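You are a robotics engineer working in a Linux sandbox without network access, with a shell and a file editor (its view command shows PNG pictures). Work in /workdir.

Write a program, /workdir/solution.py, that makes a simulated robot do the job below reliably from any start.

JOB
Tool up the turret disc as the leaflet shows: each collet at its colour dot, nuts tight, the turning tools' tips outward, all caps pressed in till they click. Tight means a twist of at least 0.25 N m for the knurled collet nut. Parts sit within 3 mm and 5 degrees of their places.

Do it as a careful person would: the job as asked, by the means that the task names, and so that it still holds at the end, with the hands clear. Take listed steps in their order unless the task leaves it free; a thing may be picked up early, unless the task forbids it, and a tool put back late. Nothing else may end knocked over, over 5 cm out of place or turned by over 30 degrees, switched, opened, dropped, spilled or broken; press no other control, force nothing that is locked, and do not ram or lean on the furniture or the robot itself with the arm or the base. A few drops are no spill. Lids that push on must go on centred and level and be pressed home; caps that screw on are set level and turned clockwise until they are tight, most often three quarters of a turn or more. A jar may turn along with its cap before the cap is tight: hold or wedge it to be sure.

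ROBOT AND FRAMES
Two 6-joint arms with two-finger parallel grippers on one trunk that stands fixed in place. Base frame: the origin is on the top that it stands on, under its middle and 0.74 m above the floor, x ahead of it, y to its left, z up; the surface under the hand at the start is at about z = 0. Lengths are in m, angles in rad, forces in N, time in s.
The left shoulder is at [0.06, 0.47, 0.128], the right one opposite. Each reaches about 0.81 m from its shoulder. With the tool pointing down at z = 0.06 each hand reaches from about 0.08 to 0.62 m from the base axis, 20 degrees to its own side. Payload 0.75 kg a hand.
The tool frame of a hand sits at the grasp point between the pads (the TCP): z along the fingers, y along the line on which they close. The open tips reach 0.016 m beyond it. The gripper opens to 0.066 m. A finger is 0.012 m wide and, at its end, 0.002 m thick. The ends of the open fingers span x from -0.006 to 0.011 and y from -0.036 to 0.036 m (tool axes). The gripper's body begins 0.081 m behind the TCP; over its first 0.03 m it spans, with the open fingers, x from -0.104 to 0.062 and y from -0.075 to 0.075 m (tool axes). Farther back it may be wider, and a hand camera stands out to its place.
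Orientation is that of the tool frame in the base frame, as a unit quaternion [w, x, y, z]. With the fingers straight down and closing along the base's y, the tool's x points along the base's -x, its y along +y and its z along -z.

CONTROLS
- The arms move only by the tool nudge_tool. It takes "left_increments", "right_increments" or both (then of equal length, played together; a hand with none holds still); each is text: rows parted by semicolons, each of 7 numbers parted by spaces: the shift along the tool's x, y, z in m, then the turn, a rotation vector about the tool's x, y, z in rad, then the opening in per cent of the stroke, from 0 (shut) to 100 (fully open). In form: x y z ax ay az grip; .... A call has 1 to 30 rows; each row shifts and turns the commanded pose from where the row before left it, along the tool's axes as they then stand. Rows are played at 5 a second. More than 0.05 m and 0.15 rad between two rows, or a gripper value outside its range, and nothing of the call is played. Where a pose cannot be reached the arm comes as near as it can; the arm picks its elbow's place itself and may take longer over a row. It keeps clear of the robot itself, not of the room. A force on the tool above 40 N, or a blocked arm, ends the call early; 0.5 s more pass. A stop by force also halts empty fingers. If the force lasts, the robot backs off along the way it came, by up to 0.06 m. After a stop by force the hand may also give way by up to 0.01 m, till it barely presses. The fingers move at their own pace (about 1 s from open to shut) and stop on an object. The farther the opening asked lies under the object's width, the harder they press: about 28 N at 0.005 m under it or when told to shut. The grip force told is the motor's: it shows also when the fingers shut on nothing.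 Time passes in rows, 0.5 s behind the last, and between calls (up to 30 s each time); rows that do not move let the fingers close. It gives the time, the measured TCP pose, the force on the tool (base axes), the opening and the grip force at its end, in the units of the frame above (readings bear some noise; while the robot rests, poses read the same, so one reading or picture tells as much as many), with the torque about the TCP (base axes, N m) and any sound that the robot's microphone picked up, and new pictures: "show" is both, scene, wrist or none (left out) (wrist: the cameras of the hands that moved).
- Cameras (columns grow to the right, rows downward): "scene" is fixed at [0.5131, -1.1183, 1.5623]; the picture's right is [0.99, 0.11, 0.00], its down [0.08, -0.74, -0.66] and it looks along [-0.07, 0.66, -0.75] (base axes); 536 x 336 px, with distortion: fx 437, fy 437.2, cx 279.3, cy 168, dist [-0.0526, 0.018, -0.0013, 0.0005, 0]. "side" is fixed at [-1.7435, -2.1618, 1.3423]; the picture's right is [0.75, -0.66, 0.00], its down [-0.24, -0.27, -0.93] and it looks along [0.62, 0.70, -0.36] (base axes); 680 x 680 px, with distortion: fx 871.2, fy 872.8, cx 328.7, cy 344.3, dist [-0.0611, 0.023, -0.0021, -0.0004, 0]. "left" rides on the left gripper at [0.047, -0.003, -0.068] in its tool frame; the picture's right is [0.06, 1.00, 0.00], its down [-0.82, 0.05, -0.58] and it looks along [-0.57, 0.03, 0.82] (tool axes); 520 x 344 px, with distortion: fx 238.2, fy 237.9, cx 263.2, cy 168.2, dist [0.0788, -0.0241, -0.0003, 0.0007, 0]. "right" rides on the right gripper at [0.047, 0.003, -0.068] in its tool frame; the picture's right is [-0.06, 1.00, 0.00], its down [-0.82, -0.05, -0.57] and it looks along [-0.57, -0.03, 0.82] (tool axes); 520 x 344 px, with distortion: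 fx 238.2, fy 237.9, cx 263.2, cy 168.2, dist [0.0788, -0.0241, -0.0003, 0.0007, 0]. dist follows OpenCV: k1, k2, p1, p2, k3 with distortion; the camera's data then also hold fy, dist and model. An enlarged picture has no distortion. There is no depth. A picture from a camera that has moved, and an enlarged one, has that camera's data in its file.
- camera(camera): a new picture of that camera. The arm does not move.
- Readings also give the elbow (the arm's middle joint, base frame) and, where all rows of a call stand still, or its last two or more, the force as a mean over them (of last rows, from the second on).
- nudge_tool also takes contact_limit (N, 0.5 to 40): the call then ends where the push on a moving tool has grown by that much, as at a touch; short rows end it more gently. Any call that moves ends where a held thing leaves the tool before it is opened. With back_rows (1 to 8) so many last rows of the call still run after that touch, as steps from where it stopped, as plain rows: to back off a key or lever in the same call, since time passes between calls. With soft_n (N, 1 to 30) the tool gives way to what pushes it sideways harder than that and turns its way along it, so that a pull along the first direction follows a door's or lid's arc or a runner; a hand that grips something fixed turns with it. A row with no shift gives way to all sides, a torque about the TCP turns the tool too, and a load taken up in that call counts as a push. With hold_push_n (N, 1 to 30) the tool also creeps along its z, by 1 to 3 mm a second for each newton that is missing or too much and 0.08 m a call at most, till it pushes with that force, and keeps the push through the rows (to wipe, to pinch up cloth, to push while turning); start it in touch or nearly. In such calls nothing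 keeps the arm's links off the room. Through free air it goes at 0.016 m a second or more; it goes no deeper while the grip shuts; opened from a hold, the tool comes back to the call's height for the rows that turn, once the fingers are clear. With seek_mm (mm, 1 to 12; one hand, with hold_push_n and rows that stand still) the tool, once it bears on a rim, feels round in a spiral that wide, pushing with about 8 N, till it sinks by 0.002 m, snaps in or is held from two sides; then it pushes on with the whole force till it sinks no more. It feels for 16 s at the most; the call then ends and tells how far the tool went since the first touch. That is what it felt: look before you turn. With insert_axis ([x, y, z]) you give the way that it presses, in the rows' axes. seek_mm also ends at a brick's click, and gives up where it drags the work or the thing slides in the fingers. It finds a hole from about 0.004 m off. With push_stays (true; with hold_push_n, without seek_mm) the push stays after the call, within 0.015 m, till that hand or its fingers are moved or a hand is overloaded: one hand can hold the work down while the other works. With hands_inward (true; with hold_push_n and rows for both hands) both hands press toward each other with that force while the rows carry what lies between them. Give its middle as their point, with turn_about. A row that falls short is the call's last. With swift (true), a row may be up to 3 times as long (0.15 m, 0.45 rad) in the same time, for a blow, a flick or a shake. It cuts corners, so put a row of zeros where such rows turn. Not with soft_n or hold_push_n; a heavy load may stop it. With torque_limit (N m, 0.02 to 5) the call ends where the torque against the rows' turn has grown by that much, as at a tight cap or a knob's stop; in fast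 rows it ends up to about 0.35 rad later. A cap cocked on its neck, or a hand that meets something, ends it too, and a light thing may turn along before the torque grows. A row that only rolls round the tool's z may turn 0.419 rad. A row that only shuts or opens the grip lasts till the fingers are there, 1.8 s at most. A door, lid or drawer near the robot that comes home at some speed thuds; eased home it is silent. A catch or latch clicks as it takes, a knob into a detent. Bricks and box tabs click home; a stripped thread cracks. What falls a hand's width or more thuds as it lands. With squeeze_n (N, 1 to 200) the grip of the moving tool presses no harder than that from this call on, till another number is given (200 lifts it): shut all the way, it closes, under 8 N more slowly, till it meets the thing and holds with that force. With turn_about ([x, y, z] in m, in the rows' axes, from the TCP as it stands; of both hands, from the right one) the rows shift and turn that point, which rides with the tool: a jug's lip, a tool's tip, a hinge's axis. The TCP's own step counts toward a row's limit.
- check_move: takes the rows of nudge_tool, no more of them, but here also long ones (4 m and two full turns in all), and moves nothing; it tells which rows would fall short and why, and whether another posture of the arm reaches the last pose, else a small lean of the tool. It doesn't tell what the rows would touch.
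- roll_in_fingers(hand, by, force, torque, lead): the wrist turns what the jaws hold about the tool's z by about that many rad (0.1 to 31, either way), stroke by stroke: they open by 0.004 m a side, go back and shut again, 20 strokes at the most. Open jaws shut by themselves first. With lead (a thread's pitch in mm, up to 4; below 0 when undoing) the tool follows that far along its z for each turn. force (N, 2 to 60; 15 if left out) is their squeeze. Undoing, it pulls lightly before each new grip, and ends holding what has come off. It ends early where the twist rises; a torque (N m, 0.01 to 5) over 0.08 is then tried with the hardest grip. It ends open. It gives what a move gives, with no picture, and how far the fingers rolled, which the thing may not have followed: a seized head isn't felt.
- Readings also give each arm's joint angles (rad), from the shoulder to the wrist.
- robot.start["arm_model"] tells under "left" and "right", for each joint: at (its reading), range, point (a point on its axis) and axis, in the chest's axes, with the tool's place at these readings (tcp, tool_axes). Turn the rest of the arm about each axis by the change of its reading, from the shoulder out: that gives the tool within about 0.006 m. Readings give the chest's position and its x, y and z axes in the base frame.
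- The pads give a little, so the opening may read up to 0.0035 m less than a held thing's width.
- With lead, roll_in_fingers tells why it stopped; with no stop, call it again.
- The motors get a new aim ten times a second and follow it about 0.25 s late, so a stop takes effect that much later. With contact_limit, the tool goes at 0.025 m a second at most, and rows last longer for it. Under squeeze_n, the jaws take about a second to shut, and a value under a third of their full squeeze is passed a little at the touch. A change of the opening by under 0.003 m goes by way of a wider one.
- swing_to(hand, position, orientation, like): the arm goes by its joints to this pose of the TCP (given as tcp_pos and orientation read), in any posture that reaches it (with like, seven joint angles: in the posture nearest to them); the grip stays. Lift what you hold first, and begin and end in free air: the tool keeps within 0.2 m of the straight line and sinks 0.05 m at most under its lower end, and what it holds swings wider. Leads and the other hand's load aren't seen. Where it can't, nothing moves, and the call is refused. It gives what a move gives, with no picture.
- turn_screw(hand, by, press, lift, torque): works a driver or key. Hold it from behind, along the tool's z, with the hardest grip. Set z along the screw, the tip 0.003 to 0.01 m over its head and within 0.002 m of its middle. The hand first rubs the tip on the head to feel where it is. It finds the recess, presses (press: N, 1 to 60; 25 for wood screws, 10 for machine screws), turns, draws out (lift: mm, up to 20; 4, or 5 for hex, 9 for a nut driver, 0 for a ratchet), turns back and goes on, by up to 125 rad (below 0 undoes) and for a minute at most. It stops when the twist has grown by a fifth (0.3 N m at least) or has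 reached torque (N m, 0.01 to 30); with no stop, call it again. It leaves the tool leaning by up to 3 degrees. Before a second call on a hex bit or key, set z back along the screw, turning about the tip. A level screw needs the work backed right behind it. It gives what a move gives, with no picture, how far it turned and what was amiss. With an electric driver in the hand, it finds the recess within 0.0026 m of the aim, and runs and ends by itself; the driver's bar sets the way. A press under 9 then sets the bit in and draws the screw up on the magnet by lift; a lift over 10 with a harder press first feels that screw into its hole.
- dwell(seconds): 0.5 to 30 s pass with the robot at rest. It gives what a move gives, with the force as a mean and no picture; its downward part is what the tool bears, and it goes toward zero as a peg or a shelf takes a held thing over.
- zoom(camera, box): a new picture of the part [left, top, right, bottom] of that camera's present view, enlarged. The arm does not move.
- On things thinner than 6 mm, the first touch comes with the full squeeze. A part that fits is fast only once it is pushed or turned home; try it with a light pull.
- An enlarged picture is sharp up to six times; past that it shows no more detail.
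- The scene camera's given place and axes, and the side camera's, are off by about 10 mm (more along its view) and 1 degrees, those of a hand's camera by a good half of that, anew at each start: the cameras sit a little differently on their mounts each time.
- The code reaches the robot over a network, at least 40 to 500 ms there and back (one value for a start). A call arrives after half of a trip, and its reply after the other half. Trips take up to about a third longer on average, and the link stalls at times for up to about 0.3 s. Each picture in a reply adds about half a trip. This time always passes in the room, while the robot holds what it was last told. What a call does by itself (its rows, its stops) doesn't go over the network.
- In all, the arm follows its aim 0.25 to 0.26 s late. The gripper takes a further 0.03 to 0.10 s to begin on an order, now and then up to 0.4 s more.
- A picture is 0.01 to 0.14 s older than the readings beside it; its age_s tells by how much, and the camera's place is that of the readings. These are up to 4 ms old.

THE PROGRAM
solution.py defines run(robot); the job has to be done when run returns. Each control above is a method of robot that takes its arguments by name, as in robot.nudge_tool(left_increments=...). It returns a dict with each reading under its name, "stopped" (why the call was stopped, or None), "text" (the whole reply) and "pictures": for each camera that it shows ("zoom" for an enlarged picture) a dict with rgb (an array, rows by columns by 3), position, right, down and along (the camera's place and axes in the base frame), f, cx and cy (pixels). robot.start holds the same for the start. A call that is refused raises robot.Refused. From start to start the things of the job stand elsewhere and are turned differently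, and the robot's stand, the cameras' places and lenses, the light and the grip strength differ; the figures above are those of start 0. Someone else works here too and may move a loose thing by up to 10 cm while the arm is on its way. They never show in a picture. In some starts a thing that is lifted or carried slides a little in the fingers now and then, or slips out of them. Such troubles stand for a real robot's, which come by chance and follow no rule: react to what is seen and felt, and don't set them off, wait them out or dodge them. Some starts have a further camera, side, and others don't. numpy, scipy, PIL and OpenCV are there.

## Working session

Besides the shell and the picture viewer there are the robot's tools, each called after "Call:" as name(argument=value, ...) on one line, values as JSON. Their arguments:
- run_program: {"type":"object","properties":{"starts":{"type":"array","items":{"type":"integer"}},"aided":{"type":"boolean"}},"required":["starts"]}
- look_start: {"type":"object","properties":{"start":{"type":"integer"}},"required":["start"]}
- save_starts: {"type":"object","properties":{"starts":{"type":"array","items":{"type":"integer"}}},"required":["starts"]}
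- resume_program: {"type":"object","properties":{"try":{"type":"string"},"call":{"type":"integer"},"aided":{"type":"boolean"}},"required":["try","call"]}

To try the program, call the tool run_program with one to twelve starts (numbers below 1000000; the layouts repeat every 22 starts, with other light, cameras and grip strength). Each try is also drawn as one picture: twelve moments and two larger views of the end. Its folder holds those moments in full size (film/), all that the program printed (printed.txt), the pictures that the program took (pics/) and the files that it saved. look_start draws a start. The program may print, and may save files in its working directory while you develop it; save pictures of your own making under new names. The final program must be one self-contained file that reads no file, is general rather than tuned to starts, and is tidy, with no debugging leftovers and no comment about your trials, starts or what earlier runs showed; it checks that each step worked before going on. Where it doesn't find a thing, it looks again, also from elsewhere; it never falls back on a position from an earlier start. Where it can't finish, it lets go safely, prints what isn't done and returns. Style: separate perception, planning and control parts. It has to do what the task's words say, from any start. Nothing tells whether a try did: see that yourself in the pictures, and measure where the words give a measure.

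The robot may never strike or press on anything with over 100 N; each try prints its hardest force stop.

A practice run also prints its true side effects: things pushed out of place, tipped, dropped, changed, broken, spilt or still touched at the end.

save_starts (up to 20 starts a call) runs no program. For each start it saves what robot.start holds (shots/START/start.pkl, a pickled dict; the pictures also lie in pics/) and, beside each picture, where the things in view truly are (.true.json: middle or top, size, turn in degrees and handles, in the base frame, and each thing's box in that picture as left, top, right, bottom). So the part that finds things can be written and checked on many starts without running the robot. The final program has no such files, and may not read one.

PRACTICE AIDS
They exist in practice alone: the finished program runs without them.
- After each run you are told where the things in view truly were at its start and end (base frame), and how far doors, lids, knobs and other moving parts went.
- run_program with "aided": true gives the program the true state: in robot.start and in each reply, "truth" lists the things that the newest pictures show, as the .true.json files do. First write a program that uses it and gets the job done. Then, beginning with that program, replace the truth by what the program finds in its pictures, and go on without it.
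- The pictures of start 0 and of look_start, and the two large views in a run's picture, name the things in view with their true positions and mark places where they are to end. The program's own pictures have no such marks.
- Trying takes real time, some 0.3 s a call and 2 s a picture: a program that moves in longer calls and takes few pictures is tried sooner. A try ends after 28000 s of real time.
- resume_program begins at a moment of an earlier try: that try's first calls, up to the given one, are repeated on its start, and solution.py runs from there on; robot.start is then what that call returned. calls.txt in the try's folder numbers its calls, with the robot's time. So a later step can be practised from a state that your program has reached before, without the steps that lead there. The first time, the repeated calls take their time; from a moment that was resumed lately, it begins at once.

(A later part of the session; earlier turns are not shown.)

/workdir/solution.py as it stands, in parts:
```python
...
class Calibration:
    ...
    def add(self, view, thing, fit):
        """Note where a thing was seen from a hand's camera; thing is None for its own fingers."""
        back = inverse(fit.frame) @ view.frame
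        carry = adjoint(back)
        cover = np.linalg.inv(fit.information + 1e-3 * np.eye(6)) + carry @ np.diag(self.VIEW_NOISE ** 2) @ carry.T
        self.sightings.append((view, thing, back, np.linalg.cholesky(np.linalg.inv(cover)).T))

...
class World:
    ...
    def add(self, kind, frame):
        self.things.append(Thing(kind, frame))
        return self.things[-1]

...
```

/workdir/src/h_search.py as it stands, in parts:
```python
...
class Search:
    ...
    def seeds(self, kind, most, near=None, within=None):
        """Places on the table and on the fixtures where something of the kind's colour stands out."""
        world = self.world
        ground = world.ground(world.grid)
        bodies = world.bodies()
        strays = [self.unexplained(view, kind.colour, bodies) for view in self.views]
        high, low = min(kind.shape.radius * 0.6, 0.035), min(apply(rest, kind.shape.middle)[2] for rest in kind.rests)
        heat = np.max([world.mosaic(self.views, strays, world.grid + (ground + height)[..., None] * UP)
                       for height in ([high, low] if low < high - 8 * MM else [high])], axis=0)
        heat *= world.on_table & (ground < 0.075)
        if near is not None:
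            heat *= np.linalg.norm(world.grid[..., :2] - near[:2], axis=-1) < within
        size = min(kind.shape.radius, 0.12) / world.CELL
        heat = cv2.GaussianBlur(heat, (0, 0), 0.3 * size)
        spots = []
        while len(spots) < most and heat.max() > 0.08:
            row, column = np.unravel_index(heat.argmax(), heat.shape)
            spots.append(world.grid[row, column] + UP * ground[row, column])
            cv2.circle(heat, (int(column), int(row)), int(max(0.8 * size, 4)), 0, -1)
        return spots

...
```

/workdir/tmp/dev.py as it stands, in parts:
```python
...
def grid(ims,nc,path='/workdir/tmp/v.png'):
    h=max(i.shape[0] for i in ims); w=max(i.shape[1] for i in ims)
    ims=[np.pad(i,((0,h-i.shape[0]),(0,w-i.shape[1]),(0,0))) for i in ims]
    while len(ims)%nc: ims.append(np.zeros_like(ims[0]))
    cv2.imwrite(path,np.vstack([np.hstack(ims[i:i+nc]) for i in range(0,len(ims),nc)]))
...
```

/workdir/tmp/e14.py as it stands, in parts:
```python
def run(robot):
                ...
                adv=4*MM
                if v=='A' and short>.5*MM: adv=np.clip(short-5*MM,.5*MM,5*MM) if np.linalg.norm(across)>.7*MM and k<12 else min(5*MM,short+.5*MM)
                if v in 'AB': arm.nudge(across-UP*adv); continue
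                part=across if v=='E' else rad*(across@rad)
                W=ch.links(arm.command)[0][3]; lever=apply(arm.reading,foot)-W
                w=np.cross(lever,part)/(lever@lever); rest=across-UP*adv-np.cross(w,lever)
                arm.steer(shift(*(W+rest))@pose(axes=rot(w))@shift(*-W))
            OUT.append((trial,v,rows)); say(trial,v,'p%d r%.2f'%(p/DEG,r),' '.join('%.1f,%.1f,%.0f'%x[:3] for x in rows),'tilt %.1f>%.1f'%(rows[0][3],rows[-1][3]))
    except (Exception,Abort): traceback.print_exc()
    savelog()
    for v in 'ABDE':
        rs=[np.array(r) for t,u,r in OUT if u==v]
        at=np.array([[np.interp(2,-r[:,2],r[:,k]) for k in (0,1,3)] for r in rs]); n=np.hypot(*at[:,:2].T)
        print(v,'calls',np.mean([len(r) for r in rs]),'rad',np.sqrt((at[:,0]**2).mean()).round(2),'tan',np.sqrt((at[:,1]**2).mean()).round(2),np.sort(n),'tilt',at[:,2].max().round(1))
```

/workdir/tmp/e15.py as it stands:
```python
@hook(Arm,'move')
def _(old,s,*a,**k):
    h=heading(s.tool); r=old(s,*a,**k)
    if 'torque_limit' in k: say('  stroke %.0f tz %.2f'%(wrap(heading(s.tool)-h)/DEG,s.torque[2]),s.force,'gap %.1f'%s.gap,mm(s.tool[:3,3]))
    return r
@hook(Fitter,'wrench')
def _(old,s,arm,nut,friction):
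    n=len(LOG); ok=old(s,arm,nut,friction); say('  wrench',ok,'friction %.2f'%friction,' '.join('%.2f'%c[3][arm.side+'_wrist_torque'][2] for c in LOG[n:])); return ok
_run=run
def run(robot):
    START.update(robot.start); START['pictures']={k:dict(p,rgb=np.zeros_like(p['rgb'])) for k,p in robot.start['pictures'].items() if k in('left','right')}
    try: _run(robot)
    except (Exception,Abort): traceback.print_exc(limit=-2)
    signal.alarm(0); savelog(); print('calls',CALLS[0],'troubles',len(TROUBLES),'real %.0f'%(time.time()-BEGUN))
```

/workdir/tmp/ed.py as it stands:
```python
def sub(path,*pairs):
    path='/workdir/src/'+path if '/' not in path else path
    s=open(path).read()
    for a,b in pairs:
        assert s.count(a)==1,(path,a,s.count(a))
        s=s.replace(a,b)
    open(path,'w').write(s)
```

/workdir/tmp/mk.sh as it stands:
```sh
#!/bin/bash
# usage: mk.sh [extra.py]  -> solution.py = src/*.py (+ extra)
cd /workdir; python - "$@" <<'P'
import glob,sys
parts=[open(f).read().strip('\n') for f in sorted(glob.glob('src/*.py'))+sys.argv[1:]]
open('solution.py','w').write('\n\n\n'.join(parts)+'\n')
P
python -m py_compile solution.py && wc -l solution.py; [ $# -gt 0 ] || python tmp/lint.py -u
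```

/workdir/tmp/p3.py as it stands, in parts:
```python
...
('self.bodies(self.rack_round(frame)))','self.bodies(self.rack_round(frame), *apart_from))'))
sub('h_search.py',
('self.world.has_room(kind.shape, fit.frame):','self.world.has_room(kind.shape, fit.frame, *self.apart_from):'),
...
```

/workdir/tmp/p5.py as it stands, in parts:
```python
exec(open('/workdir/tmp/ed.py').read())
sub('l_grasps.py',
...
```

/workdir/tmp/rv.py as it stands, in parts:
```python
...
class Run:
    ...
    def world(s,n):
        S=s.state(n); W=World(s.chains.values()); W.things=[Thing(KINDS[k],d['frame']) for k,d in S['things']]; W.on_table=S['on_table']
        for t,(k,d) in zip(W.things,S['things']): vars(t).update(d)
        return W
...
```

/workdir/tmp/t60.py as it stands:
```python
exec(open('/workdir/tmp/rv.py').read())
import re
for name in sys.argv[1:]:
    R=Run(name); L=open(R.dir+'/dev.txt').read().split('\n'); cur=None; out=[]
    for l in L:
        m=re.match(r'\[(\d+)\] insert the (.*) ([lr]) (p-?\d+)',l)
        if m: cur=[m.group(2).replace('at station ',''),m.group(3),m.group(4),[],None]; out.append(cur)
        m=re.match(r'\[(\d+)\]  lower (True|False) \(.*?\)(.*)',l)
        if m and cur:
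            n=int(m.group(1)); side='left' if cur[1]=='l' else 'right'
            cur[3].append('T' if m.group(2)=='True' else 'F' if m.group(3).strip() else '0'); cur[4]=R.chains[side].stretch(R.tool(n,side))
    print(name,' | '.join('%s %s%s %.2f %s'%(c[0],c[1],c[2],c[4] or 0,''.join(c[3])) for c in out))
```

Call:
run_program(starts=[139,140,141,142,143,144,145,146])

```text
start 139: the program ran to its end; ended at 2083 s after 1444 calls; force stops 0; side effects: none; picture: runs/037_start139/film.png
truly, at the start (base frame, m): collet holder middle [0.577, 0.451, 0.037], turned 7.0 degrees; red collet middle [0.419, -0.096, 0.038], turned -103.0 degrees; gold spot drill middle [0.488, -0.091, 0.037], turned -103.0 degrees; collet holder middle [0.551, 0.18, 0.037], turned -160.0 degrees; yellow collet middle [0.401, -0.169, 0.038], turned -103.0 degrees; black twist drill middle [0.477, -0.137, 0.042], turned -103.0 degrees; collet holder middle [0.51, 0.279, 0.037], turned 66.0 degrees; green collet middle [0.384, -0.242, 0.038], turned -103.0 degrees; silver reamer middle [0.466, -0.184, 0.041], turned -103.0 degrees; turning holder middle [0.139, 0.404, 0.048], turned 58.0 degrees; black facing tool middle [0.446, -0.229, 0.039], turned -103.0 degrees; turning holder middle [0.204, 0.537, 0.037], turned -121.0 degrees; silver threading tool middle [0.436, -0.276, 0.039], turned -103.0 degrees; knurled collet nut middle [0.413, -0.009, 0.013], turned -176.0 degrees; knurled collet nut middle [0.098, 0.015, 0.013], turned -167.0 degrees; knurled collet nut middle [0.296, -0.211, 0.013], turned 147.0 degrees
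truly, at the end (base frame, m): collet holder middle [0.298, 0.078, 0.065], turned -138.0 degrees; red collet middle [0.298, 0.077, 0.096], turned 12.0 degrees; collet holder middle [0.37, 0.252, 0.065], turned -93.0 degrees; yellow collet middle [0.443, 0.078, 0.096], turned -18.0 degrees; black twist drill middle [0.443, 0.078, 0.116], turned -6.0 degrees; collet holder middle [0.442, 0.078, 0.065], turned 42.0 degrees; green collet middle [0.37, 0.252, 0.096], turned 117.0 degrees; silver reamer middle [0.37, 0.252, 0.115], turned -107.0 degrees; turning holder middle [0.268, 0.15, 0.065], turned -89.0 degrees; black facing tool middle [0.259, 0.15, 0.113], turned -90.0 degrees; turning holder middle [0.472, 0.15, 0.065], turned -90.0 degrees; silver threading tool middle [0.48, 0.15, 0.113], turned 90.0 degrees; knurled collet nut middle [0.298, 0.078, 0.104], turned 129.0 degrees; knurled collet nut middle [0.37, 0.252, 0.104], turned 165.0 degrees; knurled collet nut middle [0.442, 0.078, 0.104], turned -81.0 degrees; blue blanking cap middle [0.37, 0.048, 0.06], turned 37.0 degrees
the green collet at station 7: the green collet has not gone all the way in
The disc is tooled up.
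calls 1444 troubles 1 real 1875

start 140: the program ran to its end; ended at 1367 s after 1260 calls; force stops 0; side effects: none; picture: runs/037_start140/film.png
truly, at the start (base frame, m): collet holder middle [0.554, 0.269, 0.037], turned -22.0 degrees; red collet middle [0.333, -0.114, 0.038], turned -56.0 degrees; gold spot drill middle [0.376, -0.06, 0.037], turned -56.0 degrees; collet holder middle [0.204, 0.163, 0.037], turned -120.0 degrees; yellow collet middle [0.375, -0.176, 0.038], turned -56.0 degrees; black twist drill middle [0.403, -0.1, 0.042], turned -56.0 degrees; collet holder middle [0.221, 0.261, 0.037], turned -35.0 degrees; green collet middle [0.417, -0.239, 0.038], turned -56.0 degrees; silver reamer middle [0.43, -0.14, 0.041], turned -56.0 degrees; turning holder middle [0.244, 0.447, 0.023], turned -47.0 degrees; black facing tool middle [0.449, -0.184, 0.039], turned -56.0 degrees; turning holder middle [0.584, 0.409, 0.037], turned 139.0 degrees; silver threading tool middle [0.476, -0.224, 0.039], turned -56.0 degrees; knurled collet nut middle [0.133, 0.014, 0.013], turned 140.0 degrees; knurled collet nut middle [0.215, -0.133, 0.013], turned 114.0 degrees; knurled collet nut middle [0.11, -0.124, 0.013], turned -137.0 degrees
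truly, at the end (base frame, m): collet holder middle [0.554, 0.269, 0.037], turned -22.0 degrees; red collet middle [0.333, -0.114, 0.038], turned -56.0 degrees; gold spot drill middle [0.376, -0.06, 0.037], turned -56.0 degrees; collet holder middle [0.204, 0.163, 0.037], turned -120.0 degrees; yellow collet middle [0.375, -0.176, 0.038], turned -56.0 degrees; black twist drill middle [0.403, -0.1, 0.042], turned -56.0 degrees; collet holder middle [0.221, 0.261, 0.037], turned -35.0 degrees; green collet middle [0.417, -0.239, 0.038], turned -56.0 degrees; silver reamer middle [0.43, -0.14, 0.041], turned -56.0 degrees; turning holder middle [0.244, 0.447, 0.023], turned -47.0 degrees; black facing tool middle [0.449, -0.184, 0.039], turned -56.0 degrees; turning holder middle [0.584, 0.409, 0.037], turned 139.0 degrees; silver threading tool middle [0.476, -0.224, 0.039], turned -56.0 degrees; knurled collet nut middle [0.133, 0.014, 0.013], turned 140.0 degrees; knurled collet nut middle [0.215, -0.133, 0.013], turned 114.0 degrees; knurled collet nut middle [0.11, -0.124, 0.013], turned -137.0 degrees
in
the blue cap at station 3: the blue cap does not go in
the blue cap at station 3: the blue cap does not go in
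the blue cap at station 6: the blue cap does not go in
the blue cap at station 6: the blue cap does not go in
the blue cap at station 8: no hand can get at the blue cap
Traceback (most recent call last):
  File "solution.py", line 2929, in run
    try: _run(robot)
         ~~~~^^^^^^^
  File "solution.py", line 2789, in run
    job.work()
    ~~~~~~~~^^
  File "solution.py", line 2769, in work
    self.persist(self.to_do[0], lambda: self.advance(self.to_do[0]))
    ~~~~~~~~~~~~^^^^^^^^^^^^^^^^^^^^^^^^^^^^^^^^^^^^^^^^^^^^^^^^^^^^
  File "solution.py", line 2848, in <lambda>
    new=lambda *a,**k: f(old,*a,**k)
                       ~^^^^^^^^^^^^
  File "solution.py", line 2881, in _
    checkpoint(s.crew,str(what)); say('==',what,'t=%.0f'%s.crew.link.reply['t'],'real %.0f'%(time.time()-BEGUN)); savelog(); return old(s,what,attempt)
                                                                                                                                    ~~~^^^^^^^^^^^^^^^^
  File "solution.py", line 2757, in persist
    self.recover(pending)
    ~~~~~~~~~~~~^^^^^^^^^
  File "solution.py", line 2848, in <lambda>
    new=lambda *a,**k: f(old,*a,**k)
                       ~^^^^^^^^^^^^
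  File "solution.py", line 2891, in _
    return old(s,trouble)
  File "solution.py", line 2749, in recover
    self.scout.look_again(trouble.spot)
    ~~~~~~~~~~~~~~~~~~~~~^^^^^^^^^^^^^^
  File "solution.py", line 2340, in look_again
    self.take_stock(views, spot, 0.35)
    ~~~~~~~~~~~~~~~^^^^^^^^^^^^^^^^^^^
  File "solution.py", line 2355, in take_stock
    views += self.find(self.missing(PARTS), views, near, within)
             ~~~~~~~~~^^^^^^^^^^^^^^^^^^^^^^^^^^^^^^^^^^^^^^^^^^
  File "solution.py", line 2360, in find
    sighted, doubtful = Search(self.world, views).find(kinds, near, within)
                        ~~~~~~~~~~~~~~~~~~~~~~~~~~~~~~^^^^^^^^^^^^^^^^^^^^^
  File "solution.py", line 1212, in find
    for spot in self.seeds(kind, wanted.count(kind) + max(3, spare // len(set(wanted))), near, within):
                ~~~~~~~~~~^^^^^^^^^^^^^^^^^^^^^^^^^^^^^^^^^^^^^^^^^^^^^^^^^^^^^^^^^^^^^^^^^^^^^^^^^^^^
  File "solution.py", line 1087, in seeds
    heat *= np.linalg.norm(points[..., :2] - near[:2], axis=-1) < within
                           ^^^^^^
NameError: name 'points' is not defined. Did you mean: 'print'?
calls 1260 troubles 6 real 1317

start 141: the program ran to its end; ended at 464 s after 237 calls; force stops 0; side effects: none; picture: runs/037_start141/film.png
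truly, at the start (base frame, m): collet holder middle [0.377, 0.605, 0.037], turned -42.0 degrees; red collet middle [0.371, -0.098, 0.038], turned -77.0 degrees; gold spot drill middle [0.431, -0.064, 0.037], turned -77.0 degrees; collet holder middle [0.574, 0.406, 0.037], turned -107.0 degrees; yellow collet middle [0.388, -0.172, 0.038], turned -77.0 degrees; black twist drill middle [0.441, -0.11, 0.042], turned -77.0 degrees; collet holder middle [0.244, 0.315, 0.037], turned 5.0 degrees; green collet middle [0.404, -0.245, 0.038], turned -77.0 degrees; silver reamer middle [0.452, -0.157, 0.041], turned -77.0 degrees; turning holder middle [0.52, 0.267, 0.037], turned 35.0 degrees; black facing tool middle [0.454, -0.206, 0.039], turned -77.0 degrees; turning holder middle [0.209, 0.573, 0.037], turned -153.0 degrees; silver threading tool middle [0.465, -0.253, 0.039], turned -77.0 degrees; knurled collet nut middle [0.09, 0.007, 0.013], turned 154.0 degrees; knurled collet nut middle [0.23, -0.02, 0.013], turned -52.0 degrees; knurled collet nut middle [0.258, -0.22, 0.013], turned 13.0 degrees
truly, at the end (base frame, m): collet holder middle [0.377, 0.605, 0.037], turned -42.0 degrees; red collet middle [0.371, -0.098, 0.038], turned -77.0 degrees; gold spot drill middle [0.431, -0.064, 0.037], turned -77.0 degrees; collet holder middle [0.574, 0.406, 0.037], turned -107.0 degrees; yellow collet middle [0.388, -0.172, 0.038], turned -77.0 degrees; black twist drill middle [0.441, -0.11, 0.042], turned -77.0 degrees; collet holder middle [0.244, 0.315, 0.037], turned 5.0 degrees; green collet middle [0.404, -0.245, 0.038], turned -77.0 degrees; silver reamer middle [0.452, -0.157, 0.041], turned -77.0 degrees; turning holder middle [0.52, 0.267, 0.037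], turned 35.0 degrees; black facing tool middle [0.454, -0.206, 0.039], turned -77.0 degrees; turning holder middle [0.209, 0.573, 0.037], turned -153.0 degrees; silver threading tool middle [0.465, -0.253, 0.039], turned -77.0 degrees; knurled collet nut middle [0.09, 0.007, 0.013], turned 154.0 degrees; knurled collet nut middle [0.23, -0.02, 0.013], turned -52.0 degrees; knurled collet nut middle [0.258, -0.22, 0.013], turned 13.0 degrees
the blue cap at station 6: the fingers shut to 0 mm on the blue cap
Traceback (most recent call last):
  File "solution.py", line 2929, in run
    try: _run(robot)
         ~~~~^^^^^^^
  File "solution.py", line 2789, in run
    job.work()
    ~~~~~~~~^^
  File "solution.py", line 2769, in work
    self.persist(self.to_do[0], lambda: self.advance(self.to_do[0]))
    ~~~~~~~~~~~~^^^^^^^^^^^^^^^^^^^^^^^^^^^^^^^^^^^^^^^^^^^^^^^^^^^^
  File "solution.py", line 2848, in <lambda>
    new=lambda *a,**k: f(old,*a,**k)
                       ~^^^^^^^^^^^^
  File "solution.py", line 2881, in _
    checkpoint(s.crew,str(what)); say('==',what,'t=%.0f'%s.crew.link.reply['t'],'real %.0f'%(time.time()-BEGUN)); savelog(); return old(s,what,attempt)
                                                                                                                                    ~~~^^^^^^^^^^^^^^^^
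  File "solution.py", line 2757, in persist
    self.recover(pending)
    ~~~~~~~~~~~~^^^^^^^^^
  File "solution.py", line 2848, in <lambda>
    new=lambda *a,**k: f(old,*a,**k)
                       ~^^^^^^^^^^^^
  File "solution.py", line 2891, in _
    return old(s,trouble)
  File "solution.py", line 2749, in recover
    self.scout.look_again(trouble.spot)
    ~~~~~~~~~~~~~~~~~~~~~^^^^^^^^^^^^^^
  File "solution.py", line 2340, in look_again
    self.take_stock(views, spot, 0.35)
    ~~~~~~~~~~~~~~~^^^^^^^^^^^^^^^^^^^
  File "solution.py", line 2355, in take_stock
    views += self.find(self.missing(PARTS), views, near, within)
             ~~~~~~~~~^^^^^^^^^^^^^^^^^^^^^^^^^^^^^^^^^^^^^^^^^^
  File "solution.py", line 2360, in find
    sighted, doubtful = Search(self.world, views).find(kinds, near, within)
                        ~~~~~~~~~~~~~~~~~~~~~~~~~~~~~~^^^^^^^^^^^^^^^^^^^^^
  File "solution.py", line 1212, in find
    for spot in self.seeds(kind, wanted.count(kind) + max(3, spare // len(set(wanted))), near, within):
                ~~~~~~~~~~^^^^^^^^^^^^^^^^^^^^^^^^^^^^^^^^^^^^^^^^^^^^^^^^^^^^^^^^^^^^^^^^^^^^^^^^^^^^
  File "solution.py", line 1087, in seeds
    heat *= np.linalg.norm(points[..., :2] - near[:2], axis=-1) < within
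                           ^^^^^^
NameError: name 'points' is not defined. Did you mean: 'print'?
calls 237 troubles 1 real 498

start 142: the program ran to its end; ended at 1011 s after 810 calls; force stops 0; side effects: none; picture: runs/037_start142/film.png
truly, at the start (base frame, m): collet holder middle [0.326, 0.603, 0.023], turned 55.0 degrees; red collet middle [0.475, -0.008, 0.038], turned -123.0 degrees; gold spot drill middle [0.542, -0.027, 0.037], turned -123.0 degrees; collet holder middle [0.211, 0.246, 0.037], turned 30.0 degrees; yellow collet middle [0.434, -0.071, 0.038], turned -123.0 degrees; black twist drill middle [0.516, -0.067, 0.042], turned -123.0 degrees; collet holder middle [0.581, 0.567, 0.037], turned 45.0 degrees; green collet middle [0.393, -0.134, 0.038], turned -123.0 degrees; silver reamer middle [0.489, -0.107, 0.041], turned -123.0 degrees; turning holder middle [0.603, 0.476, 0.037], turned -179.0 degrees; black facing tool middle [0.456, -0.142, 0.039], turned -123.0 degrees; turning holder middle [0.485, 0.259, 0.037], turned 139.0 degrees; silver threading tool middle [0.43, -0.183, 0.039], turned -123.0 degrees; knurled collet nut middle [0.247, -0.034, 0.013], turned -61.0 degrees; knurled collet nut middle [0.277, -0.207, 0.013], turned 152.0 degrees; knurled collet nut middle [0.309, -0.138, 0.013], turned 92.0 degrees
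truly, at the end (base frame, m): collet holder middle [0.37, 0.252, 0.065], turned 0.0 degrees; red collet middle [0.298, 0.079, 0.096], turned -105.0 degrees; gold spot drill middle [0.277, -0.02, 0.004], turned -11.0 degrees; collet holder middle [0.442, 0.078, 0.065], turned 45.0 degrees; yellow collet middle [0.443, 0.078, 0.096], turned -64.0 degrees; black twist drill middle [0.515, -0.067, 0.042], turned -123.0 degrees; collet holder middle [0.298, 0.078, 0.065], turned -45.0 degrees; green collet middle [0.369, 0.251, 0.096], turned 121.0 degrees; silver reamer middle [0.489, -0.107, 0.041], turned -123.0 degrees; turning holder middle [0.472, 0.15, 0.065], turned -180.0 degrees; black facing tool middle [0.456, -0.142, 0.039], turned -123.0 degrees; turning holder middle [0.268, 0.15, 0.065], turned 0.0 degrees; silver threading tool middle [0.43, -0.183, 0.039], turned -123.0 degrees; knurled collet nut middle [0.247, -0.034, 0.013], turned -61.0 degrees; knurled collet nut middle [0.277, -0.207, 0.013], turned 152.0 degrees; knurled collet nut middle [0.309, -0.138, 0.013], turned 92.0 degrees
the spot drill at station 2: the spot drill is not in its seat
Traceback (most recent call last):
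  File "solution.py", line 2929, in run
    try: _run(robot)
         ~~~~^^^^^^^
  File "solution.py", line 2789, in run
    job.work()
    ~~~~~~~~^^
  File "solution.py", line 2769, in work
    self.persist(self.to_do[0], lambda: self.advance(self.to_do[0]))
    ~~~~~~~~~~~~^^^^^^^^^^^^^^^^^^^^^^^^^^^^^^^^^^^^^^^^^^^^^^^^^^^^
  File "solution.py", line 2848, in <lambda>
    new=lambda *a,**k: f(old,*a,**k)
                       ~^^^^^^^^^^^^
  File "solution.py", line 2881, in _
    checkpoint(s.crew,str(what)); say('==',what,'t=%.0f'%s.crew.link.reply['t'],'real %.0f'%(time.time()-BEGUN)); savelog(); return old(s,what,attempt)
                                                                                                                                    ~~~^^^^^^^^^^^^^^^^
  File "solution.py", line 2757, in persist
    self.recover(pending)
    ~~~~~~~~~~~~^^^^^^^^^
  File "solution.py", line 2848, in <lambda>
    new=lambda *a,**k: f(old,*a,**k)
                       ~^^^^^^^^^^^^
  File "solution.py", line 2891, in _
    return old(s,trouble)
  File "solution.py", line 2749, in recover
    self.scout.look_again(trouble.spot)
    ~~~~~~~~~~~~~~~~~~~~~^^^^^^^^^^^^^^
  File "solution.py", line 2340, in look_again
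    self.take_stock(views, spot, 0.35)
    ~~~~~~~~~~~~~~~^^^^^^^^^^^^^^^^^^^
  File "solution.py", line 2355, in take_stock
    views += self.find(self.missing(PARTS), views, near, within)
             ~~~~~~~~~^^^^^^^^^^^^^^^^^^^^^^^^^^^^^^^^^^^^^^^^^^
  File "solution.py", line 2360, in find
    sighted, doubtful = Search(self.world, views).find(kinds, near, within)
                        ~~~~~~~~~~~~~~~~~~~~~~~~~~~~~~^^^^^^^^^^^^^^^^^^^^^
  File "solution.py", line 1212, in find
    for spot in self.seeds(kind, wanted.count(kind) + max(3, spare // len(set(wanted))), near, within):
                ~~~~~~~~~~^^^^^^^^^^^^^^^^^^^^^^^^^^^^^^^^^^^^^^^^^^^^^^^^^^^^^^^^^^^^^^^^^^^^^^^^^^^^
  File "solution.py", line 1087, in seeds
    heat *= np.linalg.norm(points[..., :2] - near[:2], axis=-1) < within
                           ^^^^^^
NameError: name 'points' is not defined. Did you mean: 'print'?
calls 810 troubles 1 real 1039

start 143: the program ran to its end; ended at 1078 s after 817 calls; force stops 0; side effects: tu reamer is still touched; picture: runs/037_start143/film.png
truly, at the start (base frame, m): collet holder middle [0.486, 0.233, 0.037], turned 15.0 degrees; red collet middle [0.414, -0.142, 0.038], turned -105.0 degrees; gold spot drill middle [0.483, -0.139, 0.037], turned -105.0 degrees; collet holder middle [0.478, 0.343, 0.037], turned 108.0 degrees; yellow collet middle [0.394, -0.215, 0.038], turned -105.0 degrees; black twist drill middle [0.47, -0.186, 0.042], turned -105.0 degrees; collet holder middle [0.211, 0.26, 0.037], turned 86.0 degrees; green collet middle [0.375, -0.287, 0.038], turned -105.0 degrees; silver reamer middle [0.458, -0.232, 0.041], turned -105.0 degrees; turning holder middle [0.38, 0.541, 0.037], turned 12.0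 degrees; black facing tool middle [0.437, -0.276, 0.039], turned -105.0 degrees; turning holder middle [0.576, 0.483, 0.037], turned -117.0 degrees; silver threading tool middle [0.425, -0.323, 0.039], turned -105.0 degrees; knurled collet nut middle [0.24, -0.077, 0.013], turned -79.0 degrees; knurled collet nut middle [0.185, -0.185, 0.013], turned 95.0 degrees; knurled collet nut middle [0.141, -0.274, 0.013], turned 176.0 degrees
truly, at the end (base frame, m): collet holder middle [0.32, 0.202, 0.065], turned 0.0 degrees; red collet middle [0.248, 0.028, 0.096], turned -50.0 degrees; collet holder middle [0.392, 0.028, 0.065], turned 46.0 degrees; yellow collet middle [0.392, 0.028, 0.096], turned 32.0 degrees; black twist drill middle [0.392, 0.028, 0.116], turned 30.0 degrees; collet holder middle [0.248, 0.028, 0.065], turned 45.0 degrees; green collet middle [0.32, 0.202, 0.096], turned 73.0 degrees; silver reamer middle [0.261, -0.47, 0.281], turned -123.0 degrees; turning holder middle [0.218, 0.1, 0.065], turned -90.0 degrees; black facing tool middle [0.434, -0.278, 0.039], turned -105.0 degrees; turning holder middle [0.422, 0.1, 0.065], turned -179.0 degrees; silver threading tool middle [0.422, -0.325, 0.039], turned -105.0 degrees; knurled collet nut middle [0.24, -0.077, 0.013], turned -79.0 degrees; knurled collet nut middle [0.185, -0.185, 0.013], turned 95.0 degrees; knurled collet nut middle [0.141, -0.274, 0.013], turned 176.0 degrees; blue blanking cap middle [0.248, 0.172, 0.06], turned 4.0 degrees
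the yellow collet at station 4: the yellow collet has not gone all the way in
the reamer at station 7: something lies where the reamer was to be put down
Traceback (most recent call last):
  File "solution.py", line 2929, in run
    try: _run(robot)
         ~~~~^^^^^^^
  File "solution.py", line 2789, in run
    job.work()
    ~~~~~~~~^^
  File "solution.py", line 2769, in work
    self.persist(self.to_do[0], lambda: self.advance(self.to_do[0]))
    ~~~~~~~~~~~~^^^^^^^^^^^^^^^^^^^^^^^^^^^^^^^^^^^^^^^^^^^^^^^^^^^^
  File "solution.py", line 2848, in <lambda>
    new=lambda *a,**k: f(old,*a,**k)
                       ~^^^^^^^^^^^^
  File "solution.py", line 2881, in _
    checkpoint(s.crew,str(what)); say('==',what,'t=%.0f'%s.crew.link.reply['t'],'real %.0f'%(time.time()-BEGUN)); savelog(); return old(s,what,attempt)
                                                                                                                                    ~~~^^^^^^^^^^^^^^^^
  File "solution.py", line 2757, in persist
    self.recover(pending)
    ~~~~~~~~~~~~^^^^^^^^^
  File "solution.py", line 2848, in <lambda>
    new=lambda *a,**k: f(old,*a,**k)
                       ~^^^^^^^^^^^^
  File "solution.py", line 2891, in _
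    return old(s,trouble)
  File "solution.py", line 2749, in recover
    self.scout.look_again(trouble.spot)
    ~~~~~~~~~~~~~~~~~~~~~^^^^^^^^^^^^^^
  File "solution.py", line 2340, in look_again
    self.take_stock(views, spot, 0.35)
    ~~~~~~~~~~~~~~~^^^^^^^^^^^^^^^^^^^
  File "solution.py", line 2355, in take_stock
    views += self.find(self.missing(PARTS), views, near, within)
             ~~~~~~~~~^^^^^^^^^^^^^^^^^^^^^^^^^^^^^^^^^^^^^^^^^^
  File "solution.py", line 2360, in find
    sighted, doubtful = Search(self.world, views).find(kinds, near, within)
                        ~~~~~~~~~~~~~~~~~~~~~~~~~~~~~~^^^^^^^^^^^^^^^^^^^^^
  File "solution.py", line 1212, in find
    for spot in self.seeds(kind, wanted.count(kind) + max(3, spare // len(set(wanted))), near, within):
                ~~~~~~~~~~^^^^^^^^^^^^^^^^^^^^^^^^^^^^^^^^^^^^^^^^^^^^^^^^^^^^^^^^^^^^^^^^^^^^^^^^^^^^
  File "solution.py", line 1087, in seeds
    heat *= np.linalg.norm(points[..., :2] - near[:2], axis=-1) < within
                           ^^^^^^
NameError: name 'points' is not defined. Did you mean: 'print'?
calls 817 troubles 2 real 1080

start 144: the program ran to its end; ended at 659 s after 570 calls; force stops 0; side effects: tu chuck1 is still touched; picture: runs/037_start144/film.png
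truly, at the start (base frame, m): collet holder middle [0.533, 0.184, 0.037], turned -21.0 degrees; red collet middle [0.414, -0.086, 0.038], turned -84.0 degrees; gold spot drill middle [0.477, -0.058, 0.037], turned -84.0 degrees; collet holder middle [0.217, 0.438, 0.037], turned -108.0 degrees; yellow collet middle [0.422, -0.161, 0.038], turned -84.0 degrees; black twist drill middle [0.483, -0.106, 0.042], turned -84.0 degrees; collet holder middle [0.588, 0.488, 0.037], turned 126.0 degrees; green collet middle [0.43, -0.236, 0.038], turned -84.0 degrees; silver reamer middle [0.488, -0.154, 0.041], turned -84.0 degrees; turning holder middle [0.421, 0.629, 0.037], turned 133.0 degrees; black facing tool middle [0.485, -0.202, 0.039], turned -84.0 degrees; turning holder middle [0.551, 0.381, 0.037], turned -43.0 degrees; silver threading tool middle [0.49, -0.25, 0.039], turned -84.0 degrees; knurled collet nut middle [0.206, 0.077, 0.013], turned -117.0 degrees; knurled collet nut middle [0.234, -0.1, 0.013], turned 132.0 degrees; knurled collet nut middle [0.28, -0.224, 0.013], turned -103.0 degrees
truly, at the end (base frame, m): collet holder middle [0.533, 0.184, 0.037], turned -21.0 degrees; red collet middle [0.414, -0.086, 0.038], turned -84.0 degrees; gold spot drill middle [0.477, -0.058, 0.037], turned -84.0 degrees; collet holder middle [0.361, 0.766, 0.038], turned -1.0 degrees; yellow collet middle [0.422, -0.161, 0.038], turned -84.0 degrees; black twist drill middle [0.483, -0.106, 0.042], turned -84.0 degrees; collet holder middle [0.442, 0.078, 0.065], turned 45.0 degrees; green collet middle [0.43, -0.236, 0.038], turned -84.0 degrees; silver reamer middle [0.488, -0.154, 0.041], turned -84.0 degrees; turning holder middle [0.421, 0.629,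 0.037], turned 133.0 degrees; black facing tool middle [0.485, -0.202, 0.039], turned -84.0 degrees; turning holder middle [0.551, 0.381, 0.037], turned -43.0 degrees; silver threading tool middle [0.49, -0.25, 0.039], turned -84.0 degrees; knurled collet nut middle [0.206, 0.077, 0.013], turned -117.0 degrees; knurled collet nut middle [0.234, -0.1, 0.013], turned 132.0 degrees; knurled collet nut middle [0.28, -0.224, 0.013], turned -103.0 degrees
the collet holder at station 2: something lies where the collet holder was to be put down
Traceback (most recent call last):
  File "solution.py", line 2929, in run
    try: _run(robot)
         ~~~~^^^^^^^
  File "solution.py", line 2789, in run
    job.work()
    ~~~~~~~~^^
  File "solution.py", line 2769, in work
    self.persist(self.to_do[0], lambda: self.advance(self.to_do[0]))
    ~~~~~~~~~~~~^^^^^^^^^^^^^^^^^^^^^^^^^^^^^^^^^^^^^^^^^^^^^^^^^^^^
  File "solution.py", line 2848, in <lambda>
    new=lambda *a,**k: f(old,*a,**k)
                       ~^^^^^^^^^^^^
  File "solution.py", line 2881, in _
    checkpoint(s.crew,str(what)); say('==',what,'t=%.0f'%s.crew.link.reply['t'],'real %.0f'%(time.time()-BEGUN)); savelog(); return old(s,what,attempt)
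                                                                                                                                    ~~~^^^^^^^^^^^^^^^^
  File "solution.py", line 2757, in persist
    self.recover(pending)
    ~~~~~~~~~~~~^^^^^^^^^
  File "solution.py", line 2848, in <lambda>
    new=lambda *a,**k: f(old,*a,**k)
                       ~^^^^^^^^^^^^
  File "solution.py", line 2891, in _
    return old(s,trouble)
  File "solution.py", line 2749, in recover
    self.scout.look_again(trouble.spot)
    ~~~~~~~~~~~~~~~~~~~~~^^^^^^^^^^^^^^
  File "solution.py", line 2340, in look_again
    self.take_stock(views, spot, 0.35)
    ~~~~~~~~~~~~~~~^^^^^^^^^^^^^^^^^^^
  File "solution.py", line 2355, in take_stock
    views += self.find(self.missing(PARTS), views, near, within)
             ~~~~~~~~~^^^^^^^^^^^^^^^^^^^^^^^^^^^^^^^^^^^^^^^^^^
  File "solution.py", line 2360, in find
    sighted, doubtful = Search(self.world, views).find(kinds, near, within)
                        ~~~~~~~~~~~~~~~~~~~~~~~~~~~~~~^^^^^^^^^^^^^^^^^^^^^
  File "solution.py", line 1212, in find
    for spot in self.seeds(kind, wanted.count(kind) + max(3, spare // len(set(wanted))), near, within):
                ~~~~~~~~~~^^^^^^^^^^^^^^^^^^^^^^^^^^^^^^^^^^^^^^^^^^^^^^^^^^^^^^^^^^^^^^^^^^^^^^^^^^^^
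  File "solution.py", line 1087, in seeds
    heat *= np.linalg.norm(points[..., :2] - near[:2], axis=-1) < within
                           ^^^^^^
NameError: name 'points' is not defined. Did you mean: 'print'?
calls 570 troubles 1 real 770

start 145: the program ran to its end; ended at 423 s after 185 calls; force stops 0; side effects: none; picture: runs/037_start145/film.png
truly, at the start (base frame, m): collet holder middle [0.195, 0.409, 0.037], turned -82.0 degrees; red collet middle [0.39, -0.13, 0.038], turned -81.0 degrees; gold spot drill middle [0.452, -0.098, 0.037], turned -81.0 degrees; collet holder middle [0.29, 0.207, 0.041], turned 90.0 degrees; yellow collet middle [0.402, -0.204, 0.038], turned -81.0 degrees; black twist drill middle [0.46, -0.146, 0.042], turned -81.0 degrees; collet holder middle [0.497, 0.037, 0.037], turned -161.0 degrees; green collet middle [0.414, -0.278, 0.038], turned -81.0 degrees; silver reamer middle [0.467, -0.193, 0.041], turned -81.0 degrees; turning holder middle [0.449, 0.177, 0.037], turned 75.0 degrees; black facing tool middle [0.466, -0.242, 0.039], turned -81.0 degrees; turning holder middle [0.349, 0.51, 0.037], turned -55.0 degrees; silver threading tool middle [0.475, -0.289, 0.039], turned -81.0 degrees; knurled collet nut middle [0.207, -0.094, 0.013], turned -47.0 degrees; knurled collet nut middle [0.175, -0.232, 0.013], turned -6.0 degrees; knurled collet nut middle [0.039, -0.302, 0.013], turned 81.0 degrees
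truly, at the end (base frame, m): collet holder middle [0.195, 0.409, 0.037], turned -82.0 degrees; red collet middle [0.39, -0.13, 0.038], turned -81.0 degrees; gold spot drill middle [0.452, -0.098, 0.037], turned -81.0 degrees; collet holder middle [0.29, 0.207, 0.041], turned 90.0 degrees; yellow collet middle [0.402, -0.204, 0.038], turned -81.0 degrees; black twist drill middle [0.46, -0.146, 0.042], turned -81.0 degrees; collet holder middle [0.497, 0.037, 0.037], turned -161.0 degrees; green collet middle [0.414, -0.278, 0.038], turned -81.0 degrees; silver reamer middle [0.467, -0.193, 0.041], turned -81.0 degrees; turning holder middle [0.449, 0.177, 0.037], turned 75.0 degrees; black facing tool middle [0.466, -0.242, 0.039], turned -81.0 degrees; turning holder middle [0.349, 0.51, 0.037], turned -55.0 degrees; silver threading tool middle [0.475, -0.289, 0.039], turned -81.0 degrees; knurled collet nut middle [0.207, -0.094, 0.013], turned -47.0 degrees; knurled collet nut middle [0.175, -0.232, 0.013], turned -6.0 degrees; knurled collet nut middle [0.039, -0.302, 0.013], turned 81.0 degrees
the blue cap at station 3: the fingers shut to 0 mm on the blue cap
Traceback (most recent call last):
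  File "solution.py", line 2929, in run
    try: _run(robot)
         ~~~~^^^^^^^
  File "solution.py", line 2789, in run
    job.work()
    ~~~~~~~~^^
  File "solution.py", line 2769, in work
    self.persist(self.to_do[0], lambda: self.advance(self.to_do[0]))
    ~~~~~~~~~~~~^^^^^^^^^^^^^^^^^^^^^^^^^^^^^^^^^^^^^^^^^^^^^^^^^^^^
  File "solution.py", line 2848, in <lambda>
    new=lambda *a,**k: f(old,*a,**k)
                       ~^^^^^^^^^^^^
  File "solution.py", line 2881, in _
    checkpoint(s.crew,str(what)); say('==',what,'t=%.0f'%s.crew.link.reply['t'],'real %.0f'%(time.time()-BEGUN)); savelog(); return old(s,what,attempt)
                                                                                                                                    ~~~^^^^^^^^^^^^^^^^
  File "solution.py", line 2757, in persist
    self.recover(pending)
    ~~~~~~~~~~~~^^^^^^^^^
  File "solution.py", line 2848, in <lambda>
    new=lambda *a,**k: f(old,*a,**k)
                       ~^^^^^^^^^^^^
  File "solution.py", line 2891, in _
    return old(s,trouble)
  File "solution.py", line 2749, in recover
    self.scout.look_again(trouble.spot)
    ~~~~~~~~~~~~~~~~~~~~~^^^^^^^^^^^^^^
  File "solution.py", line 2340, in look_again
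    self.take_stock(views, spot, 0.35)
    ~~~~~~~~~~~~~~~^^^^^^^^^^^^^^^^^^^
  File "solution.py", line 2355, in take_stock
    views += self.find(self.missing(PARTS), views, near, within)
             ~~~~~~~~~^^^^^^^^^^^^^^^^^^^^^^^^^^^^^^^^^^^^^^^^^^
  File "solution.py", line 2360, in find
    sighted, doubtful = Search(self.world, views).find(kinds, near, within)
                        ~~~~~~~~~~~~~~~~~~~~~~~~~~~~~~^^^^^^^^^^^^^^^^^^^^^
  File "solution.py", line 1212, in find
    for spot in self.seeds(kind, wanted.count(kind) + max(3, spare // len(set(wanted))), near, within):
                ~~~~~~~~~~^^^^^^^^^^^^^^^^^^^^^^^^^^^^^^^^^^^^^^^^^^^^^^^^^^^^^^^^^^^^^^^^^^^^^^^^^^^^
  File "solution.py", line 1087, in seeds
    heat *= np.linalg.norm(points[..., :2] - near[:2], axis=-1) < within
                           ^^^^^^
NameError: name 'points' is not defined. Did you mean: 'print'?
calls 185 troubles 1 real 461

start 146: the program ran to its end; ended at 490 s after 210 calls; force stops 0; side effects: none; picture: runs/037_start146/film.png
truly, at the start (base frame, m): collet holder middle [0.331, 0.584, 0.037], turned 66.0 degrees; red collet middle [0.395, -0.163, 0.038], turned -77.0 degrees; gold spot drill middle [0.455, -0.128, 0.037], turned -77.0 degrees; collet holder middle [0.29, 0.288, 0.023], turned -162.0 degrees; yellow collet middle [0.411, -0.236, 0.038], turned -77.0 degrees; black twist drill middle [0.465, -0.175, 0.042], turned -77.0 degrees; collet holder middle [0.301, 0.457, 0.037], turned -53.0 degrees; green collet middle [0.428, -0.309, 0.038], turned -77.0 degrees; silver reamer middle [0.476, -0.221, 0.041], turned -77.0 degrees; turning holder middle [0.553, 0.3, 0.037], turned 28.0 degrees; black facing tool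 middle [0.478, -0.27, 0.039], turned -77.0 degrees; turning holder middle [0.566, 0.564, 0.037], turned 9.0 degrees; silver threading tool middle [0.489, -0.317, 0.039], turned -77.0 degrees; knurled collet nut middle [0.255, -0.087, 0.013], turned 120.0 degrees; knurled collet nut middle [0.159, -0.052, 0.013], turned -126.0 degrees; knurled collet nut middle [0.313, -0.226, 0.013], turned -148.0 degrees
truly, at the end (base frame, m): collet holder middle [0.331, 0.584, 0.037], turned 66.0 degrees; red collet middle [0.395, -0.163, 0.038], turned -77.0 degrees; gold spot drill middle [0.455, -0.128, 0.037], turned -77.0 degrees; collet holder middle [0.29, 0.288, 0.023], turned -162.0 degrees; yellow collet middle [0.411, -0.236, 0.038], turned -77.0 degrees; black twist drill middle [0.465, -0.175, 0.042], turned -77.0 degrees; collet holder middle [0.301, 0.457, 0.037], turned -53.0 degrees; green collet middle [0.428, -0.309, 0.038], turned -77.0 degrees; silver reamer middle [0.476, -0.221, 0.041], turned -77.0 degrees; turning holder middle [0.553, 0.3, 0.037], turned 28.0 degrees; black facing tool middle [0.478, -0.27, 0.039], turned -77.0 degrees; turning holder middle [0.566, 0.564, 0.037], turned 9.0 degrees; silver threading tool middle [0.489, -0.317, 0.039], turned -77.0 degrees; knurled collet nut middle [0.255, -0.087, 0.013], turned 120.0 degrees; knurled collet nut middle [0.159, -0.052, 0.013], turned -126.0 degrees; knurled collet nut middle [0.313, -0.226, 0.013], turned -148.0 degrees
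the orange cap in the middle: the orange cap slipped from the left hand
Traceback (most recent call last):
  File "solution.py", line 2929, in run
    try: _run(robot)
         ~~~~^^^^^^^
  File "solution.py", line 2789, in run
    job.work()
    ~~~~~~~~^^
  File "solution.py", line 2769, in work
    self.persist(self.to_do[0], lambda: self.advance(self.to_do[0]))
    ~~~~~~~~~~~~^^^^^^^^^^^^^^^^^^^^^^^^^^^^^^^^^^^^^^^^^^^^^^^^^^^^
  File "solution.py", line 2848, in <lambda>
    new=lambda *a,**k: f(old,*a,**k)
                       ~^^^^^^^^^^^^
  File "solution.py", line 2881, in _
    checkpoint(s.crew,str(what)); say('==',what,'t=%.0f'%s.crew.link.reply['t'],'real %.0f'%(time.time()-BEGUN)); savelog(); return old(s,what,attempt)
                                                                                                                                    ~~~^^^^^^^^^^^^^^^^
  File "solution.py", line 2757, in persist
    self.recover(pending)
    ~~~~~~~~~~~~^^^^^^^^^
  File "solution.py", line 2848, in <lambda>
    new=lambda *a,**k: f(old,*a,**k)
                       ~^^^^^^^^^^^^
  File "solution.py", line 2891, in _
    return old(s,trouble)
  File "solution.py", line 2749, in recover
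    self.scout.look_again(trouble.spot)
    ~~~~~~~~~~~~~~~~~~~~~^^^^^^^^^^^^^^
  File "solution.py", line 2340, in look_again
    self.take_stock(views, spot, 0.35)
    ~~~~~~~~~~~~~~~^^^^^^^^^^^^^^^^^^^
  File "solution.py", line 2355, in take_stock
    views += self.find(self.missing(PARTS), views, near, within)
             ~~~~~~~~~^^^^^^^^^^^^^^^^^^^^^^^^^^^^^^^^^^^^^^^^^^
  File "solution.py", line 2360, in find
    sighted, doubtful = Search(self.world, views).find(kinds, near, within)
                        ~~~~~~~~~~~~~~~~~~~~~~~~~~~~~~^^^^^^^^^^^^^^^^^^^^^
  File "solution.py", line 1212, in find
    for spot in self.seeds(kind, wanted.count(kind) + max(3, spare // len(set(wanted))), near, within):
                ~~~~~~~~~~^^^^^^^^^^^^^^^^^^^^^^^^^^^^^^^^^^^^^^^^^^^^^^^^^^^^^^^^^^^^^^^^^^^^^^^^^^^^
  File "solution.py", line 1087, in seeds
    heat *= np.linalg.norm(points[..., :2] - near[:2], axis=-1) < within
                           ^^^^^^
NameError: name 'points' is not defined. Did you mean: 'print'?
calls 210 troubles 1 real 502
```

```bash
cd /workdir; python - <<'E'
exec(open('/workdir/tmp/ed.py').read())
sub('h_search.py',('np.linalg.norm(points[..., :2] - near[:2], axis=-1) < within','np.linalg.norm(world.grid[..., :2] - near[:2], axis=-1) < within'))
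sub('/workdir/tmp/e15.py',('traceback.print_exc()','traceback.print_exc(limit=-2)'))
E
cat > tmp/lint.py <<'E'
import symtable,builtins,ast,re,sys
src=open('/workdir/solution.py').read(); top=symtable.symtable(src,'s','exec')
G={s.get_name() for s in top.get_symbols() if s.is_assigned() or s.is_imported() or s.is_namespace()}|set(dir(builtins))
def walk(t):
    for s in t.get_symbols():
        if s.is_global() and s.is_referenced() and s.get_name() not in G: print('UNDEFINED',t.get_name(),s.get_name())
        if t.get_type()=='function' and s.is_local() and not s.is_referenced() and not s.is_parameter() and not s.get_name().startswith('_') and not any(s.get_name() in [x.get_name() for x in c.get_symbols()] for c in t.get_children()) and '-u' in sys.argv: print('unused local',t.get_name(),s.get_name())
    for c in t.get_children(): walk(c)
walk(top)
tree=ast.parse(src); defined=set()
for n in ast.walk(tree):
    if isinstance(n,(ast.FunctionDef,ast.ClassDef)): defined.add(n.name)
    if isinstance(n,ast.Attribute) and isinstance(n.ctx,ast.Store): defined.add(n.attr)
    if isinstance(n,ast.ClassDef):
        for b in n.body:
            for m in ast.walk(b) if isinstance(b,(ast.Assign,ast.AnnAssign)) else ():
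                if isinstance(m,ast.Name): defined.add(m.id)
import numpy,cv2,math,itertools,copy,collections
known=set(dir(numpy))|set(dir(numpy.ndarray))|set(dir(cv2))|set(dir(math))|set(dir(itertools))|set(dir(list))|set(dir(dict))|set(dir(str))|set(dir(set))|set(dir(numpy.linalg))|set(dir(collections.Counter))|{'_replace','Refused','start','from_quat','as_matrix','from_rotvec','from_matrix','as_rotvec','vertices','equations','simplices','copy'}
print('unknown attrs:',sorted({n.attr for n in ast.walk(tree) if isinstance(n,ast.Attribute)}-defined-known))
if '-u' in sys.argv: print('unused:',[d for d in sorted(defined|{s.get_name() for s in top.get_symbols()}) if len(re.findall(r'\b'+d+r'\b',src))==1])
E
sed -i 's#^python -m py_compile solution.py && wc -l solution.py#python -m py_compile solution.py \&\& wc -l solution.py; [ $\# -gt 0 ] || python tmp/lint.py -u#' tmp/mk.sh; tmp/mk.sh; python tmp/t60.py 037_start139 037_start14{0..6}
```

```text
2796 solution.py
unused local lathe ring
unused local planes most
unused local edge_maps blur
unused local edge_maps direction
unused local edge_maps quality
unused local hand_shape side
unused local solve size
unused local seeds bodies
unused local seeds strays
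unused local find before
unused local learn_camera fingers
unused local learn_camera tool
unused local sight_held down
unused local sight_seated search
unused local sight_seated spread
unused local grasps_of cost
unused local meeting_places turns
unused local picks floor
unused local indirect search
unused local by_air hold
unused local meeting frames
unused local choose_part leeway
unused local plan_stroke grasp
unused local send opening
unused local share nearest
unused local look_again held
unused local look_again stale
unknown attrs: ['neighbors']
unused: ['__str__']
037_start139 orange cap in the middle lp0 0.79 T | blue cap 3 lp-4 0.88 T | blue cap 6 lp0 0.80 T | blue cap 8 lp0 0.63 T | collet holder 4 lp-14 0.86 T | collet holder 2 lp0 0.80 FFT | collet holder 7 lp19 0.74 T | turning holder 5 lp10 0.86 T | turning holder 1 lp39 0.80 T | red collet 2 rp30 0.87 T | yellow collet 4 rp49 0.90 T | green collet 7 lp0 0.71 T | green collet 7 lp0 0.72 T | spot drill 2 rp29 0.88 FT | twist drill 4 rp49 0.91 FFFFT | reamer 7 lp-4 0.70 T | nut 7 lp10 0.74 T | nut 4 rp41 0.90 T | nut 2 rp30 0.85 T | facing tool 1 lp0 0.71 FFT | threading tool 5 lp-9 0.87 T
037_start140 orange cap in the middle lp0 0.80 T | blue cap 3 lp-4 0.82 FFF | blue cap 3 lp-17 0.73 FFFFFFFFF | blue cap 3 lp-32 0.79 FFFFFFFFF | blue cap 3 lp-37 0.89 FFFFFFFFF | blue cap 3 lp5 0.89 T | blue cap 6 lp1 0.77 FFFFFFFFF | blue cap 6 lp-9 0.77 FFFF | blue cap 6 lp-28 0.70 FFFFFFFFF | blue cap 6 lp0 0.81 T
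037_start141 orange cap in the middle lp0 0.78 T | blue cap 3 lp0 0.89 FT
037_start142 orange cap in the middle lp0 0.78 T | blue cap 3 lp1 0.89 T | blue cap 6 lp0 0.79 FFT | blue cap 8 lp0 0.62 FFT | collet holder 4 lp-9 0.87 T | collet holder 2 lp0 0.78 T | collet holder 7 lp24 0.74 T | turning holder 5 lp-4 0.87 T | turning holder 1 lp0 0.69 T | red collet 2 rp30 0.87 T | yellow collet 4 lp29 0.87 T | green collet 7 lp40 0.82 T | spot drill 2 rp30 0.94 FF | spot drill 2 rp22 0.92 FFFFFT
037_start143 orange cap in the middle lp0 0.80 T | blue cap 3 lp-8 0.87 T | blue cap 6 lp0 0.79 T | blue cap 8 lp0 0.64 FT | collet holder 4 lp-14 0.85 FT | collet holder 2 lp0 0.83 FT | collet holder 7 lp1 0.68 T | turning holder 5 lp-9 0.87 FT | turning holder 1 lp0 0.75 T | red collet 2 rp-9 0.91 T | yellow collet 4 rp30 0.88 T | yellow collet 4 lp-15 0.89 T | green collet 7 rp50 0.98 FT | spot drill 2 rp-14 0.87 T | twist drill 4 rp29 0.87 T
037_start144 orange cap in the middle lp0 0.80 T | blue cap 3 lp-5 0.89 T | blue cap 6 lp0 0.80 T | blue cap 8 lp0 0.63 T | collet holder 4 lp-14 0.86 T | collet holder 2 lp0 0.81 FFFFFFFF | collet holder 2 lp11 0.84 FFF | collet holder 2 lp5 0.83 F | collet holder 2 lp-1 0.82 FFF | collet holder 2 lp-8 0.82 FF
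037_start145 orange cap in the middle lp0 0.86 T
037_start146 
```

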